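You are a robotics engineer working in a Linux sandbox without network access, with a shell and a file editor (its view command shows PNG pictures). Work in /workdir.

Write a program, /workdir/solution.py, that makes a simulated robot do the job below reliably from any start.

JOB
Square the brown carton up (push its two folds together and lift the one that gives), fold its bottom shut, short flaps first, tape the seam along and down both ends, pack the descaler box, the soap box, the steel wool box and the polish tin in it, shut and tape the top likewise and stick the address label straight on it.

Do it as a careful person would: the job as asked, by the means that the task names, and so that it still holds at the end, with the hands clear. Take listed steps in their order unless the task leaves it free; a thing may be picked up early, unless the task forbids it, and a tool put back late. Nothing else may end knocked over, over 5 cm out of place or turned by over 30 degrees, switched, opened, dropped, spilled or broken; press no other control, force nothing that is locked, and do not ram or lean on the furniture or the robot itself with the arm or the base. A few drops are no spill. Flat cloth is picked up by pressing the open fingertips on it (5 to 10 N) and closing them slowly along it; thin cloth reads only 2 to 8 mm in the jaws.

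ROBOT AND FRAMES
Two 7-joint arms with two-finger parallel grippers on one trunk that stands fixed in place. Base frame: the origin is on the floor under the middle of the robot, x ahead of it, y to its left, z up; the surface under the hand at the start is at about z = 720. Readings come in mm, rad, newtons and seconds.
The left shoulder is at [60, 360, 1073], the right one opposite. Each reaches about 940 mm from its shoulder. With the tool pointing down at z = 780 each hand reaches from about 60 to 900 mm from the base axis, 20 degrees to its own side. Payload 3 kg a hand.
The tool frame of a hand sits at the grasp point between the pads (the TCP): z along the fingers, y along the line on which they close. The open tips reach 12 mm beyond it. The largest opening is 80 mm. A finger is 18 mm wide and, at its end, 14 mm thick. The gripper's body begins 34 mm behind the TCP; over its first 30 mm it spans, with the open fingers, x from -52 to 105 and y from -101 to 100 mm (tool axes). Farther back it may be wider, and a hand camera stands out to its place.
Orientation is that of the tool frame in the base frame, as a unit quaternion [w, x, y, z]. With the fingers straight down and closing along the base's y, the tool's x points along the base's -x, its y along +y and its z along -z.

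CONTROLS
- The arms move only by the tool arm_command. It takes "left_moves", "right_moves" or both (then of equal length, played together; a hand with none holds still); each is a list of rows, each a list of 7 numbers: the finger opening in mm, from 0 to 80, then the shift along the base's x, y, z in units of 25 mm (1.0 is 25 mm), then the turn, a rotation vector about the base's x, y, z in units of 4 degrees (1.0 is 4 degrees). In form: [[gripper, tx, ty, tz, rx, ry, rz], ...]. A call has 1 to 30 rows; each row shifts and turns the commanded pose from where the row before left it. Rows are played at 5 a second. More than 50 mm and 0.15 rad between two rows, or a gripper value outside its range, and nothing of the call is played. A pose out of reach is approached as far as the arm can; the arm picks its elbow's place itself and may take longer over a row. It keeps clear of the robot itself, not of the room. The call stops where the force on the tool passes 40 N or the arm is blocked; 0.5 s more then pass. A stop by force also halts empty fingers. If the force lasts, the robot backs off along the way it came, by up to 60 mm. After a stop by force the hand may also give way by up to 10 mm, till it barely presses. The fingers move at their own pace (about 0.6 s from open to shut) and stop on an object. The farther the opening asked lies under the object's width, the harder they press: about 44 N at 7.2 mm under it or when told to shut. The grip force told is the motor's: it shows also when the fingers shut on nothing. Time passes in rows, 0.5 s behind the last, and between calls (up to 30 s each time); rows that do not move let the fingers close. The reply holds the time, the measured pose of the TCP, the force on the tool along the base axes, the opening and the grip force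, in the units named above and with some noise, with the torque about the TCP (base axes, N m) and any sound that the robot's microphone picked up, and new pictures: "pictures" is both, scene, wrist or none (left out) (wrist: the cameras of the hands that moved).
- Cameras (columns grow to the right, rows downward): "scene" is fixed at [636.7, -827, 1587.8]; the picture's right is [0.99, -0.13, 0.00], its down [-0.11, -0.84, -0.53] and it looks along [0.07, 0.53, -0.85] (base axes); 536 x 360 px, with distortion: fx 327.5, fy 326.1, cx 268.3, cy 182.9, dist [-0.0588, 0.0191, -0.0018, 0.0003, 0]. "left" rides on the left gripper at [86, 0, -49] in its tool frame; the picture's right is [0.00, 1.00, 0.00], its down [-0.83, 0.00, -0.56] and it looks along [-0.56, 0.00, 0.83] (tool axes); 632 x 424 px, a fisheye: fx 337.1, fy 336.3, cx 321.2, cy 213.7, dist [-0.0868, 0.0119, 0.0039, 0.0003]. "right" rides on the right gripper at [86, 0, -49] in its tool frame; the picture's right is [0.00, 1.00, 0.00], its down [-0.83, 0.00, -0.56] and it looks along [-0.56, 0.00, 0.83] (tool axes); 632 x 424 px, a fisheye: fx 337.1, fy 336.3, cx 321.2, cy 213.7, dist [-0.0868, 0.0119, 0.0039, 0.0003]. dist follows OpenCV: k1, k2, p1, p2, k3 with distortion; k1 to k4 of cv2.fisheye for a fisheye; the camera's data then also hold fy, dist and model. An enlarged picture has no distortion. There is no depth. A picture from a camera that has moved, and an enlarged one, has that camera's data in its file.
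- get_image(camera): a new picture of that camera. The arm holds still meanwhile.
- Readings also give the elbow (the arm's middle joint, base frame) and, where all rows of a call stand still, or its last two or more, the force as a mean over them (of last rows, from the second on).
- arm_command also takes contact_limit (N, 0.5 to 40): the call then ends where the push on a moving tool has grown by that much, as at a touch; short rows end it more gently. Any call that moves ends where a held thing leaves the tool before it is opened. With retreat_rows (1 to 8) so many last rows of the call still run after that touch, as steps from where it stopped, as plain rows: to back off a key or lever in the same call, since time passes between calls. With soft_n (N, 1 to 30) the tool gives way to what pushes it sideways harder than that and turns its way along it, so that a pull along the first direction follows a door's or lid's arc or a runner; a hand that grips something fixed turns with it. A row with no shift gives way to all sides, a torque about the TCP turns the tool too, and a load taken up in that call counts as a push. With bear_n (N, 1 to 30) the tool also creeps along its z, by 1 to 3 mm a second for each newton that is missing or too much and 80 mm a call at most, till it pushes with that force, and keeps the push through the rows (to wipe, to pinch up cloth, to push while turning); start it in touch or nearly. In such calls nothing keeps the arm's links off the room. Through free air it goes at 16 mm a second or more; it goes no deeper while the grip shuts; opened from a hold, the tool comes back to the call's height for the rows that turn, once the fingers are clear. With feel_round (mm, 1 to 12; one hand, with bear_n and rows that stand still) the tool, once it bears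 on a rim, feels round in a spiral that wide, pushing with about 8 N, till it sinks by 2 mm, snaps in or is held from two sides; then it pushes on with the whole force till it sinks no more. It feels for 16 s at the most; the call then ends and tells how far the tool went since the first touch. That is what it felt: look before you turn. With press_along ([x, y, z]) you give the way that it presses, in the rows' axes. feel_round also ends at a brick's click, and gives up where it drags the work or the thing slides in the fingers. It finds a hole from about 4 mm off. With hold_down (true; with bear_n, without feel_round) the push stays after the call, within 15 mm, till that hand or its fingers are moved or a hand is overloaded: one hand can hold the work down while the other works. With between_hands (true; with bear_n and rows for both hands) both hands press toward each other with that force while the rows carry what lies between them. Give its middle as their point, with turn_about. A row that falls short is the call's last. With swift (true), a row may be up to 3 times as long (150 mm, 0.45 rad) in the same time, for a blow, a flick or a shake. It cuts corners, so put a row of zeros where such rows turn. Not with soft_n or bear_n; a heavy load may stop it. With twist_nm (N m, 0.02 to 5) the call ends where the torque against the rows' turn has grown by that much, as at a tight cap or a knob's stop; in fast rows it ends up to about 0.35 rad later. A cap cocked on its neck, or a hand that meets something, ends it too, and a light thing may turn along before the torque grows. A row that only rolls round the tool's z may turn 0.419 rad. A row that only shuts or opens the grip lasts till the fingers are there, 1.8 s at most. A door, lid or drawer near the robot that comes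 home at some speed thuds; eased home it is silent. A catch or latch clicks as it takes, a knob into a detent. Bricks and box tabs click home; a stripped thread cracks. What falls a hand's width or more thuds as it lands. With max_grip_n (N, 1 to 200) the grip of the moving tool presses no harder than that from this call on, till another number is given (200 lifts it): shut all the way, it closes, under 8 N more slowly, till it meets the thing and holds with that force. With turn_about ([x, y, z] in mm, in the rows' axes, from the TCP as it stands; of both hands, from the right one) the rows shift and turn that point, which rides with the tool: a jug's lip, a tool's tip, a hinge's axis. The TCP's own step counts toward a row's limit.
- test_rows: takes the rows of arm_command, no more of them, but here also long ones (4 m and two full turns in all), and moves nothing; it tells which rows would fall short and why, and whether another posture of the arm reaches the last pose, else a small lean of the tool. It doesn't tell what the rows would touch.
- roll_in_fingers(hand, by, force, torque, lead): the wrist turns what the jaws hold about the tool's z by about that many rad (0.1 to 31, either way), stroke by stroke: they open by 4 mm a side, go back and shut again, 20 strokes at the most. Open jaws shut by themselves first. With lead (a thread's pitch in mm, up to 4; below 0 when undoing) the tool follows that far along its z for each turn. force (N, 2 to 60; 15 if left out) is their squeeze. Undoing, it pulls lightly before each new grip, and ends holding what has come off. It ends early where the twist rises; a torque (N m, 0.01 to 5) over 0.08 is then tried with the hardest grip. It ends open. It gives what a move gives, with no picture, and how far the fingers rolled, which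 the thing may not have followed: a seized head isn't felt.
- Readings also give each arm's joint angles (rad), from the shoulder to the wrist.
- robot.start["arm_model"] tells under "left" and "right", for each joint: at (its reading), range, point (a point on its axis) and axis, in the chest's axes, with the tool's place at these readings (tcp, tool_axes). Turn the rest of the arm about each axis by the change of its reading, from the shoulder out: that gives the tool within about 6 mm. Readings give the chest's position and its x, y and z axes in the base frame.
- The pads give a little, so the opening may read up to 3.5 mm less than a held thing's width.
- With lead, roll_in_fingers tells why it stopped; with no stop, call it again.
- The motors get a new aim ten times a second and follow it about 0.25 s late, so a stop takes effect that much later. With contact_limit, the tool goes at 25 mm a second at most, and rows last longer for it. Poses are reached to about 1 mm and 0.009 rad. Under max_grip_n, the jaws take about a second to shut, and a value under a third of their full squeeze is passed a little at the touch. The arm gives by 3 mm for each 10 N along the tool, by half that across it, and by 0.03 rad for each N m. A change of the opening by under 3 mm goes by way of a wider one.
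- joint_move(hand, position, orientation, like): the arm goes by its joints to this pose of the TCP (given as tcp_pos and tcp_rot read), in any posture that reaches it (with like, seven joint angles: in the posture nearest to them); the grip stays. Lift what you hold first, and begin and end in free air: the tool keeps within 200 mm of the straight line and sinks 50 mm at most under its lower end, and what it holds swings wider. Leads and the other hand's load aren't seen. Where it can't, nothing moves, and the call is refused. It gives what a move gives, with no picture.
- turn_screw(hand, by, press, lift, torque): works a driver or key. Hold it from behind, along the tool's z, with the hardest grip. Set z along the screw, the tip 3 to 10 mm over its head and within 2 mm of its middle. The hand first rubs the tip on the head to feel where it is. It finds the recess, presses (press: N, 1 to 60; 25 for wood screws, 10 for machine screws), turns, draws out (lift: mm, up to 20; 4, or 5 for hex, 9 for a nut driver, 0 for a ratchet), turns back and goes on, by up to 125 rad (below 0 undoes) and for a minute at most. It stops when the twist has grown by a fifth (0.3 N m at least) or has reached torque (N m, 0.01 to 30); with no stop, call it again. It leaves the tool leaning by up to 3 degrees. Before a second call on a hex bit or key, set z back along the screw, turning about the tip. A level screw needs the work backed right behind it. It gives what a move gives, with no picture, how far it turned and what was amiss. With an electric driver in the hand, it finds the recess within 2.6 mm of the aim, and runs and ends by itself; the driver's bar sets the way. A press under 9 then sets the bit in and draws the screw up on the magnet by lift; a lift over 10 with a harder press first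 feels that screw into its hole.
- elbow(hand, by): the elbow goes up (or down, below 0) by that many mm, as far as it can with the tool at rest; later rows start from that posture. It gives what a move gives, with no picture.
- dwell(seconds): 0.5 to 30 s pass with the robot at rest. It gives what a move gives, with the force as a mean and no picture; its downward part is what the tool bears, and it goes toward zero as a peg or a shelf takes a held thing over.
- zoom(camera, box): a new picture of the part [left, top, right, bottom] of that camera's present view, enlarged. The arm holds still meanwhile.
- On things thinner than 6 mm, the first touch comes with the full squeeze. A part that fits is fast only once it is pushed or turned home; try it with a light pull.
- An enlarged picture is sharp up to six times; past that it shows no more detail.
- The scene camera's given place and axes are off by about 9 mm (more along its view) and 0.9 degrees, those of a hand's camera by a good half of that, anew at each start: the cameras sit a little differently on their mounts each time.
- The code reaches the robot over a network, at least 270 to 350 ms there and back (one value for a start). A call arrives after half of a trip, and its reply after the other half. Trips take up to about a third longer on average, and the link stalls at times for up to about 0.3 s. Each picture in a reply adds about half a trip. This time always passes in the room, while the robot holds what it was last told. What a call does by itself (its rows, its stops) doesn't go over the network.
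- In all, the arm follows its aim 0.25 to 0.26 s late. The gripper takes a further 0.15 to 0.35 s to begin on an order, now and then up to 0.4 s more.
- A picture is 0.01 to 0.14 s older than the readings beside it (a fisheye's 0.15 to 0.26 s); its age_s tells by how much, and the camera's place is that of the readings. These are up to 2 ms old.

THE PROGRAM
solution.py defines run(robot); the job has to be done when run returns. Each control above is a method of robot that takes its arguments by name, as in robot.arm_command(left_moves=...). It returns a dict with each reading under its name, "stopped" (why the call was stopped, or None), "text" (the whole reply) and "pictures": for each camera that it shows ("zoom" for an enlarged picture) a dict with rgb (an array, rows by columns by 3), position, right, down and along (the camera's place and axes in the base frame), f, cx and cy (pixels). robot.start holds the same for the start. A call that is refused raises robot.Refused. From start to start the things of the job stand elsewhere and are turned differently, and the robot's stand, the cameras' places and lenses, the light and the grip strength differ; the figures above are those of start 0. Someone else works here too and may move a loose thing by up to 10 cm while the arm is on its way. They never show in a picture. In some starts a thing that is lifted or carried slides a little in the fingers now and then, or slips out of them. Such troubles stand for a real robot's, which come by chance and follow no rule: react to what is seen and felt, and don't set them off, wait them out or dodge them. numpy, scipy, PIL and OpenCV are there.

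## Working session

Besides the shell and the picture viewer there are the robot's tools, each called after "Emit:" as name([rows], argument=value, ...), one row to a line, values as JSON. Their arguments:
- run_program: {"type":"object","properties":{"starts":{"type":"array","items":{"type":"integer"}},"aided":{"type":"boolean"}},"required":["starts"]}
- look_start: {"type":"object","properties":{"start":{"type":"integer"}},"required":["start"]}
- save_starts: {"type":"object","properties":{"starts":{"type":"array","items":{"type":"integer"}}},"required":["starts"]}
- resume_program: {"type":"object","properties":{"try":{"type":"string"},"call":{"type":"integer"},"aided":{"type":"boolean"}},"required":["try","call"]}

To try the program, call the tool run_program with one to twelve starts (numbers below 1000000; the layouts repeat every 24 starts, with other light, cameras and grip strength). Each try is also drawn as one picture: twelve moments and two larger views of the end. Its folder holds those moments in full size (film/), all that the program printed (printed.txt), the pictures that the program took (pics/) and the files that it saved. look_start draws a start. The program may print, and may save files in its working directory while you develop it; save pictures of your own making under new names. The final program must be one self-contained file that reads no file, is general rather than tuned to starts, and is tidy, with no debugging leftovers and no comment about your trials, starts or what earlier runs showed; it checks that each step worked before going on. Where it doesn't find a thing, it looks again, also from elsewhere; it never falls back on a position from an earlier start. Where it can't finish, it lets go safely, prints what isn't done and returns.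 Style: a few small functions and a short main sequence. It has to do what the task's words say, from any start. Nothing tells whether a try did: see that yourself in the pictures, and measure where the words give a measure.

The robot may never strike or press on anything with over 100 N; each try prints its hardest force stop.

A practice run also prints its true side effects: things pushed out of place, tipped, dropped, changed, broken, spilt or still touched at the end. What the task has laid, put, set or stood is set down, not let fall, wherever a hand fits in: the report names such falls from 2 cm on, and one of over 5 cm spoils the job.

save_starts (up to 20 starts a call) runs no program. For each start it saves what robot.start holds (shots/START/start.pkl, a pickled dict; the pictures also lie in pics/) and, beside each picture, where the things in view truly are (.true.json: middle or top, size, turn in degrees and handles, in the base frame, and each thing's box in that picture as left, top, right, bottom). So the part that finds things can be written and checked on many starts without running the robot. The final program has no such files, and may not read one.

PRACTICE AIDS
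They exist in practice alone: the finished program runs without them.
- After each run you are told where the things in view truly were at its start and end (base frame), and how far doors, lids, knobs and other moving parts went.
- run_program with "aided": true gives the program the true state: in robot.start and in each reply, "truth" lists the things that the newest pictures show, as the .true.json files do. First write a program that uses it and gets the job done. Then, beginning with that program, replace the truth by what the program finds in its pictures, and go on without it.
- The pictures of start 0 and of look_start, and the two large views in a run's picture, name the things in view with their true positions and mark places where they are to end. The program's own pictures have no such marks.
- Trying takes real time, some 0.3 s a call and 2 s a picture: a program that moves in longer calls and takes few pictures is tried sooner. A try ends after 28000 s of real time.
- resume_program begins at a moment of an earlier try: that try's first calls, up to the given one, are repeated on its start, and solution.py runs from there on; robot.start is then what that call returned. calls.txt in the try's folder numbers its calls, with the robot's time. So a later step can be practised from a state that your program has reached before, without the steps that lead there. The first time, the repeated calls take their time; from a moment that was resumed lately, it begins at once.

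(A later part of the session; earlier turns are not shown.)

View /workdir/view/a.png

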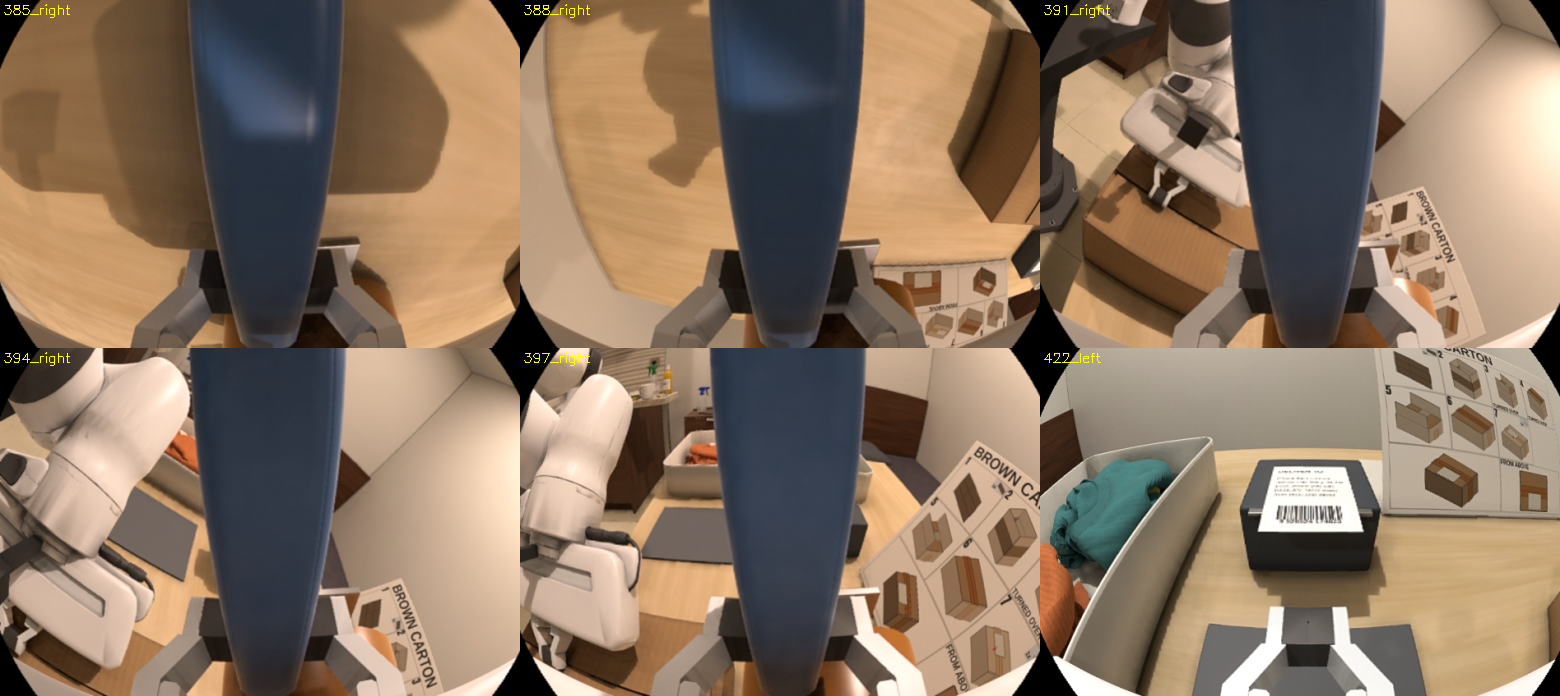

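View /workdir/view/b.png

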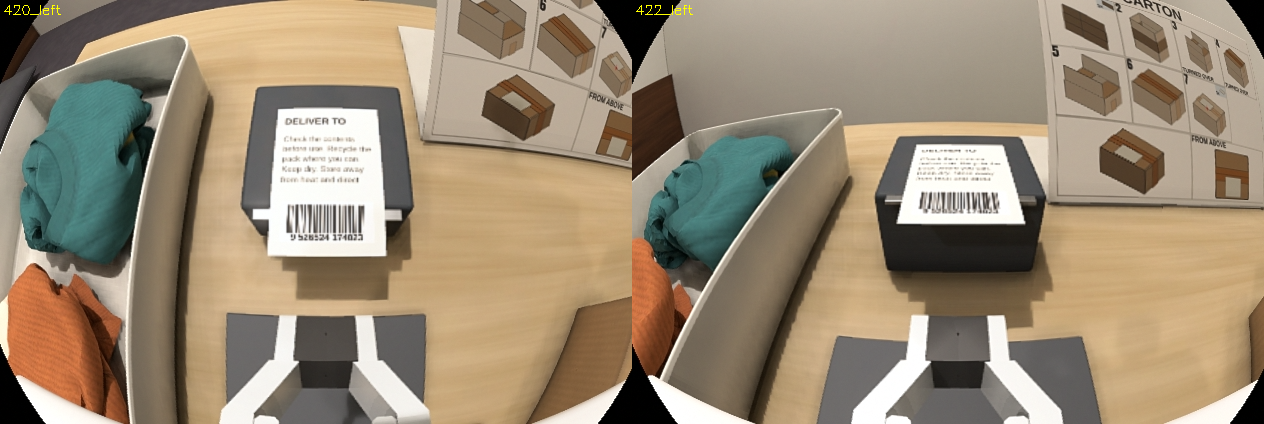

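```bash
cd /workdir; ls; ls dev
```

```text
dev
pics
runs
shots
solution.py
start0
view
cl.py
e1.py
flip.py
k1.py
k2.py
kin.py
lib0.py
mont.py
pack1.py
pack2.py
s12.py
s3.py
s4.py
s5.py
stat.py
tape_a_full.py
tape_b.py
tape_top.py
tile.py
top.py
tp.py
u.py
v1.py
```

```bash
cd /workdir; cat dev/lib0.py dev/cl.py dev/tp.py dev/e1.py
```

```text
import numpy as np, cv2, pickle
from scipy.spatial.transform import Rotation as Rot
np.set_printoptions(precision=1,suppress=True,linewidth=200)
A=lambda *v: np.array(v if len(v)>1 else v[0],float)
def unit(v): v=np.asarray(v,float); return v/np.linalg.norm(v)
def rot(axis,deg): return Rot.from_rotvec(unit(axis)*np.radians(deg)).as_matrix()
def frame(z,y=None,x=None):
    z=unit(z)
    if y is not None:
        y=unit(y-np.dot(y,z)*z); x=np.cross(y,z)
    else:
        x=unit(x-np.dot(x,z)*z); y=np.cross(z,x)
    return np.column_stack([x,y,z])
X,Y,Z=np.eye(3)
DOWN=frame(-Z,Y)
class Bot:
    def __init__(s,robot):
        s.r=robot; s.last=robot.start; s.grip={h:min(80,max(0,robot.start.get(h+'_opening',80))) for h in('left','right')}; s.n=0
        s.st=dict(robot.start); s.aim={h:(s.pos(h),s.R(h)) for h in('left','right')}
    def upd(s,r):
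        s.n+=1; s.last=r; s.st.update(r); return r
    def pos(s,h): return A(s.st[h+'_tcp_pos'])
    def R(s,h):
        q=s.st[h+'_tcp_rot']; return Rot.from_quat([q[1],q[2],q[3],q[0]]).as_matrix()
    def F(s,h): return A(s.st[h+'_contact_force'])
    def M(s,h): return A(s.st[h+'_moment'])
    def q(s,h): return A(s.st[h+'_joint angles'])
    def gap(s,h): return s.st[h+'_opening']
    def follow(s,paths,step=45,astep=0.14,tail=0,rel=False,**kw):
        "paths: hand -> list of (pos,R,grip), equal length"
        rows={h:[] for h in paths}; cur={h:s.aim[h] if rel else (s.pos(h),s.R(h)) for h in paths}
        for i in range(len(next(iter(paths.values())))):
            d={}
            for h,P in paths.items():
                p,R,g=P[i]; p=cur[h][0] if p is None else A(p); R=cur[h][1] if R is None else R
                if g is not None: s.grip[h]=g
                d[h]=(p-cur[h][0],Rot.from_matrix(R@cur[h][1].T).as_rotvec()); cur[h]=(p,R)
            n=max(1,*[int(np.ceil(max(np.linalg.norm(a)/step,np.linalg.norm(b)/astep))) for a,b in d.values()])
            for h,(a,b) in d.items(): rows[h]+=[[float(s.grip[h]),*(a/n/25).tolist(),*(np.degrees(b)/n/4).tolist()]]*n
        for h in rows: rows[h]+=[[float(s.grip[h]),0,0,0,0,0,0]]*tail
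        N=len(next(iter(rows.values())))
        for i in range(0,N,30):
            k=dict(kw)
            if i+30<N: k.pop('pictures',None)
            r=s.upd(s.r.arm_command(**{h+'_moves':v[i:i+30] for h,v in rows.items()},**k))
            if r['stopped']: print('  STOP',s.n,'touch' if 'as was asked' in r['stopped'] else r['stopped'][:110]); break
            ex=[t for t in r['text'].split('\n') if t and not any(t.startswith(k) for k in ('clock','left_','right_','chest')) and 'so far' not in t and 'allow a turn' not in t and 'picture' not in t.lower()]
            if ex: print('  TXT',s.n,ex)
        for h in cur: s.aim[h]=(s.pos(h),s.R(h)) if r['stopped'] or 'bear_n' in kw else cur[h]
        if not r['stopped'] and 'bear_n' not in kw and not rel:
            for h in cur:
                e=np.linalg.norm(cur[h][0]-s.pos(h)); a=np.degrees(Rot.from_matrix(cur[h][1]@s.R(h).T).magnitude())
                if e>6 or a>3: print('  SHORT',s.n,h,round(e),round(a),np.round(s.q(h),2).tolist())
        return r
    def move(s,h,p=None,R=None,g=None,**kw): return s.follow({h:[(p,R,g)]},**kw)
    def by(s,h,d,**kw): return s.move(h,s.aim[h][0]+A(d),rel=True,**kw)
    def jmove(s,h,p,R,**kw):
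        q=Rot.from_matrix(R).as_quat()
        r=s.upd(s.r.joint_move(hand=h,position=[float(v) for v in p],orientation=[q[3],q[0],q[1],q[2]],**kw)); s.aim[h]=(A(p),R); return r
    def img(s,c):
        r=s.r.get_image(camera=c); s.upd(r); return r['pictures'][c]
    def zoom(s,c,box):
        r=s.r.zoom(camera=c,box=[int(v) for v in box]); s.upd(r); return r['pictures']['zoom']
    def show(s,tag='',hands=('left','right'),q=False):
        for h in hands: print(f'[{s.n}] {tag} {h[0]}',s.pos(h),'F',s.F(h),'M',np.round(s.M(h),2).tolist(),'g',s.gap(h),*(['q',np.round(s.q(h),2).tolist()] if q else []))
    def look(s,h,target,d,dist,x=None,go=True):
        "camera looking along d at target from dist; x: rough picture-up direction"
        d=unit(d); up=unit(x-np.dot(x,d)*d); down=-up; right=np.cross(down,d)
        Rc=np.column_stack([right,down,d]); Tc=np.column_stack([[0,1,0],unit([-.8267,0,-.5626]),unit([-.5626,0,.8267])])
        R=Rc@Tc.T; p=A(target)-d*dist-R@A(86,0,-49)
        if go: s.move(h,p,R)
        return p,R
def ray(p,u,v):
    x,y=(u-p['cx'])/p['f'],(v-p['cy'])/p.get('fy',p['f'])
    if p.get('model')=='fisheye':
        rd=np.hypot(x,y); k=p['dist']; t=rd
        for _ in range(20): t=rd/(1+k[0]*t**2+k[1]*t**4+k[2]*t**6+k[3]*t**8)
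        sc=np.sin(t)/max(rd,1e-9); d=(x*sc,y*sc,np.cos(t))
    elif p.get('model')=='radial':
        x,y=cv2.undistortPoints(np.array([[[x,y]]],float),np.eye(3),np.array(p['dist'],float))[0,0]; d=(x,y,1)
    else: d=(x,y,1)
    return unit(d[0]*A(p['right'])+d[1]*A(p['down'])+d[2]*A(p['along']))
def onz(p,u,v,z):
    d=ray(p,u,v); o=A(p['position']); return o+d*(z-o[2])/d[2]
def proj(p,P):
    P=np.asarray(P,float)-A(p['position']); x,y,z=P@A(p['right']),P@A(p['down']),P@A(p['along'])
    if p.get('model')=='fisheye':
        r=np.maximum(np.hypot(x,y),1e-9); t=np.arctan2(r,z); k=p['dist']; sc=t*(1+k[0]*t**2+k[1]*t**4+k[2]*t**6+k[3]*t**8)/r; x,y=x*sc,y*sc
    else:
        x,y=x/z,y/z
        if p.get('model')=='radial':
            k=p['dist']; r2=x*x+y*y; f=1+k[0]*r2+k[1]*r2**2; x,y=x*f+2*k[2]*x*y+k[3]*(r2+2*x*x),y*f+k[2]*(r2+2*y*y)+2*k[3]*x*y
    return np.stack([p['cx']+p['f']*x,p['cy']+p.get('fy',p['f'])*y],-1)
def truth(r): return {t['name']:t for t in r.get('truth',[])}
def brief(r,keys=('carton',)):
    out=[]
    for n,t in truth(r).items():
        if not any(k in n for k in keys) or 'inside' in n: continue
        s=n.replace('brown carton','C').replace(' flap','').replace('bottom','B').replace('top','T')
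        out.append(f"{s}={t['now']:.0f}" if 'now' in t else f"{s}@{[int(v) for v in t['centre']]} yaw {t.get('yaw')} tilt {t.get('tilt')}")
    print('   T:','; '.join(out))
def part(b,n):
    t=truth(b.last).get('brown carton '+n if n else 'brown carton'); return None if t is None else t.get('now',t['centre'])
def wall(b):
    for n in ('left wall','right wall','back wall'):
        a=part(b,n)
        if a is not None: return a if n!='back wall' else round(180-a,1)

L,Rr='left','right'
def C(b,*cams):
    T={}
    for c in cams or ('scene',): b.img(c); T.update(truth(b.last))
    b.last=dict(b.last,truth=list(T.values())); return T
def ang(b,*cams):
    T=C(b,*cams); c=T.get('brown carton'); o={n[13:].replace(' flap','').replace('bottom','B').replace('top','T').replace(' ',''):round(t['now']) for n,t in T.items() if 'now' in t and 'carton' in n and (abs(t['now'])>1 )}
    print('   T',None if c is None else (c['centre'],c['yaw'],c['tilt']),o); return T
class Box:
    def __init__(s,c,yaw,H): s.c=A(c[0],c[1],H); s.R=rot(Z,yaw)
    def __call__(s,*p): return s.c+s.R@A(*p)
def boxpose(b,H):
    T=ang(b); t=T['brown carton inside']; return Box(t['top'],t['yaw'],H)
def arc(r,a): a=np.radians(a); return A(r*np.sin(a),r*np.cos(a))
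def short1(b,B,s,top=112):
    h=Rr; R=B.R@frame(-Z,x=-Y); P=lambda u,w:B(s*(121.5-u),26.5,w+12)
    b.move(h,P(0,97),R,0); b.by(h,(0,0,-25),contact_limit=4); dz=b.pos(h)[2]-P(0,85)[2]; print('dz',dz)
    def Q(a):
        u,w=arc(85,a) if a<=90 else arc(71,a)+A(14,0)
        return P(u,w+np.interp(a,(0,10,35,90),(dz-3.5,dz-3.5,0,1.75)))
    b.follow({h:[(Q(a),R,0) for a in np.linspace(0,top,top//5)]},tail=2); b.show('p1',[h]); ang(b)
    b.follow({h:[(Q(a),R,0) for a in np.linspace(top,50,8)[1:]]+[(Q(50)+Z*25,R,0)]},rel=True)
def short2(b,B,s,gf=22):
    h=Rr; R=B.R@frame(-Z,x=-Y); P=lambda u,w,g=80:(B(s*(121.5-u+g/2),26.5,w+12),R,g)
    def Q(a):
        u,w=arc(76,a)-A(14,0) if a<=90 else arc(62,a)
        return P(u,w+1.75)
    b.move(h,*P(45,75),tail=2)
    b.follow({h:[Q(a) for a in np.linspace(50,133,12)]},tail=1); b.show('p2',[h]); ang(b)
    b.follow({h:[P(45,-40.5,g) for g in (72,64,56,50)]},tail=2,rel=True)
    S=[P(g-1.75,-40.5,g) for g in np.linspace(46,gf,5)]
    if b.follow({h:S},tail=1,rel=True)['stopped']: b.follow({h:S[-1:]},tail=1)
    b.upd(b.r.dwell(seconds=5)); b.show('sq',[h]); ang(b)
    b.follow({h:[P(g-1.75,-40.5,g) for g in np.linspace(gf+5,47,4)]+[P(45,-40.5,g) for g in (58,69,80)]},tail=1)
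    b.follow({h:[Q(a) for a in np.linspace(133,80,6)]+[P(60,100)]},rel=True)
def side(B,h,x,a,r,tilt,out=0):
    s=1 if h==L else -1; t=np.radians(tilt); z=A(0,-s*np.sin(t),-np.cos(t)); up=A(0,-s*np.cos(t),np.sin(t)); a=np.radians(a)
    e=A(0,-s*np.sin(a),np.cos(a)); n=A(0,s*np.cos(a),np.sin(a))
    k=1 if a+t<np.pi/2 else -1
    return B(A(x,s*86.5,3.5)+(r-9+9*k)*e+(1.75+out)*n-12*z-9*k*up),B.R@frame(z,x=s*up),0
def longs(b,B,xl=-15,xr=15):
    both=lambda a,o=0:{L:side(B,L,xl,a,78,50,o),Rr:side(B,Rr,xr,a,72,45,o)}
    go=lambda S,**k:b.follow({h:[s[h] for s in S] for h in(L,Rr)},**k)
    p,R,_=side(B,Rr,xr,0,72,45,50); b.move(Rr,p+Z*70,R,0); b.move(Rr,p)
    p,R,_=side(B,L,xl,0,78,50,60); b.jmove(L,p+Z*30,R,like=[0.48,0.75,0.32,1.46,1.08,0.57,1.4]); b.show('j',q=1)
    go([both(0,15)]); r=go([both(a) for a in range(0,46,5)],rel=True,tail=2); b.show('45'); ang(b)
    if r['stopped']: return
    go([both(a) for a in range(50,91,5)],rel=True,tail=2); b.show('90',q=1); ang(b)
GRIP=A(-52,-17,0); ROLLER=A(141.5,-50.5,0)
def take_gun(b):
    h=Rr; b.move(h,(620,-600,1100),rot(Y,15)@DOWN,50); g=dict(centre=(740,-665,749),yaw=10)
    Rg=rot(Z,g['yaw']); p=A(g['centre'])+Rg@GRIP; p[2]=751; R=Rg@DOWN
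    b.move(h,p+A(0,0,80),R,50); b.move(h,p,R); b.move(h,g=0,tail=6); b.show('grip',[h]); b.by(h,(0,0,200)); return p,R
def gun(B,x,z,psi,y=0):
    Rw=B.R@rot(Y,psi)@rot(X,90); return B(x,y,z)+Rw@(GRIP-ROLLER),Rw@DOWN,0
def inhand(b,tag):
    h=Rr; t=C(b,h,'scene').get('blue tape gun'); o=f"{tag} {b.n} grip {b.gap(h)} {b.st['right_finger_force']} F {b.F(h)} M {np.round(b.M(h),2).tolist()}"
    if t:
        Rw=b.R(h)@DOWN.T; c=Rw.T@(A(t['centre'])-b.pos(h))+GRIP; k=Rw.T@(A(t['handles'][0])-b.pos(h))+GRIP; print(o,c,k)
    else: print(o,'no gun truth')
def run(robot):
    b=Bot(robot); h=Rr; b.grip[L]=0; b.grip[h]=0; d=0
    B=Box((639.5,-333),-2.5,818)
    Rg=rot(Z,10); p0=A(737,-662,751)+Rg@GRIP; R0=Rg@DOWN
    b.move(h,p0+A(0,0,150),R0,50); b.move(h,p0,R0); b.move(h,g=0,tail=6,max_grip_n=200); inhand(b,'grip'); b.by(h,(0,0,200)); inhand(b,'up')
    def G(x,z,psi):
        Rw=B.R@rot(Y,psi)@rot(X,90); return B(x,0,z)+Rw@(GRIP-ROLLER+A(0,0,2)),Rw@rot(Y,-d)@DOWN,0
    p,R,_=G(170,50,50); b.move(h,p+A(-60,-180,0),R); inhand(b,'turned')
    b.move(h,*G(170,50,50)); inhand(b,'over')
    b.follow({h:[G(165,0,65),G(150,-55,85)]},tail=2); inhand(b,'far')
```

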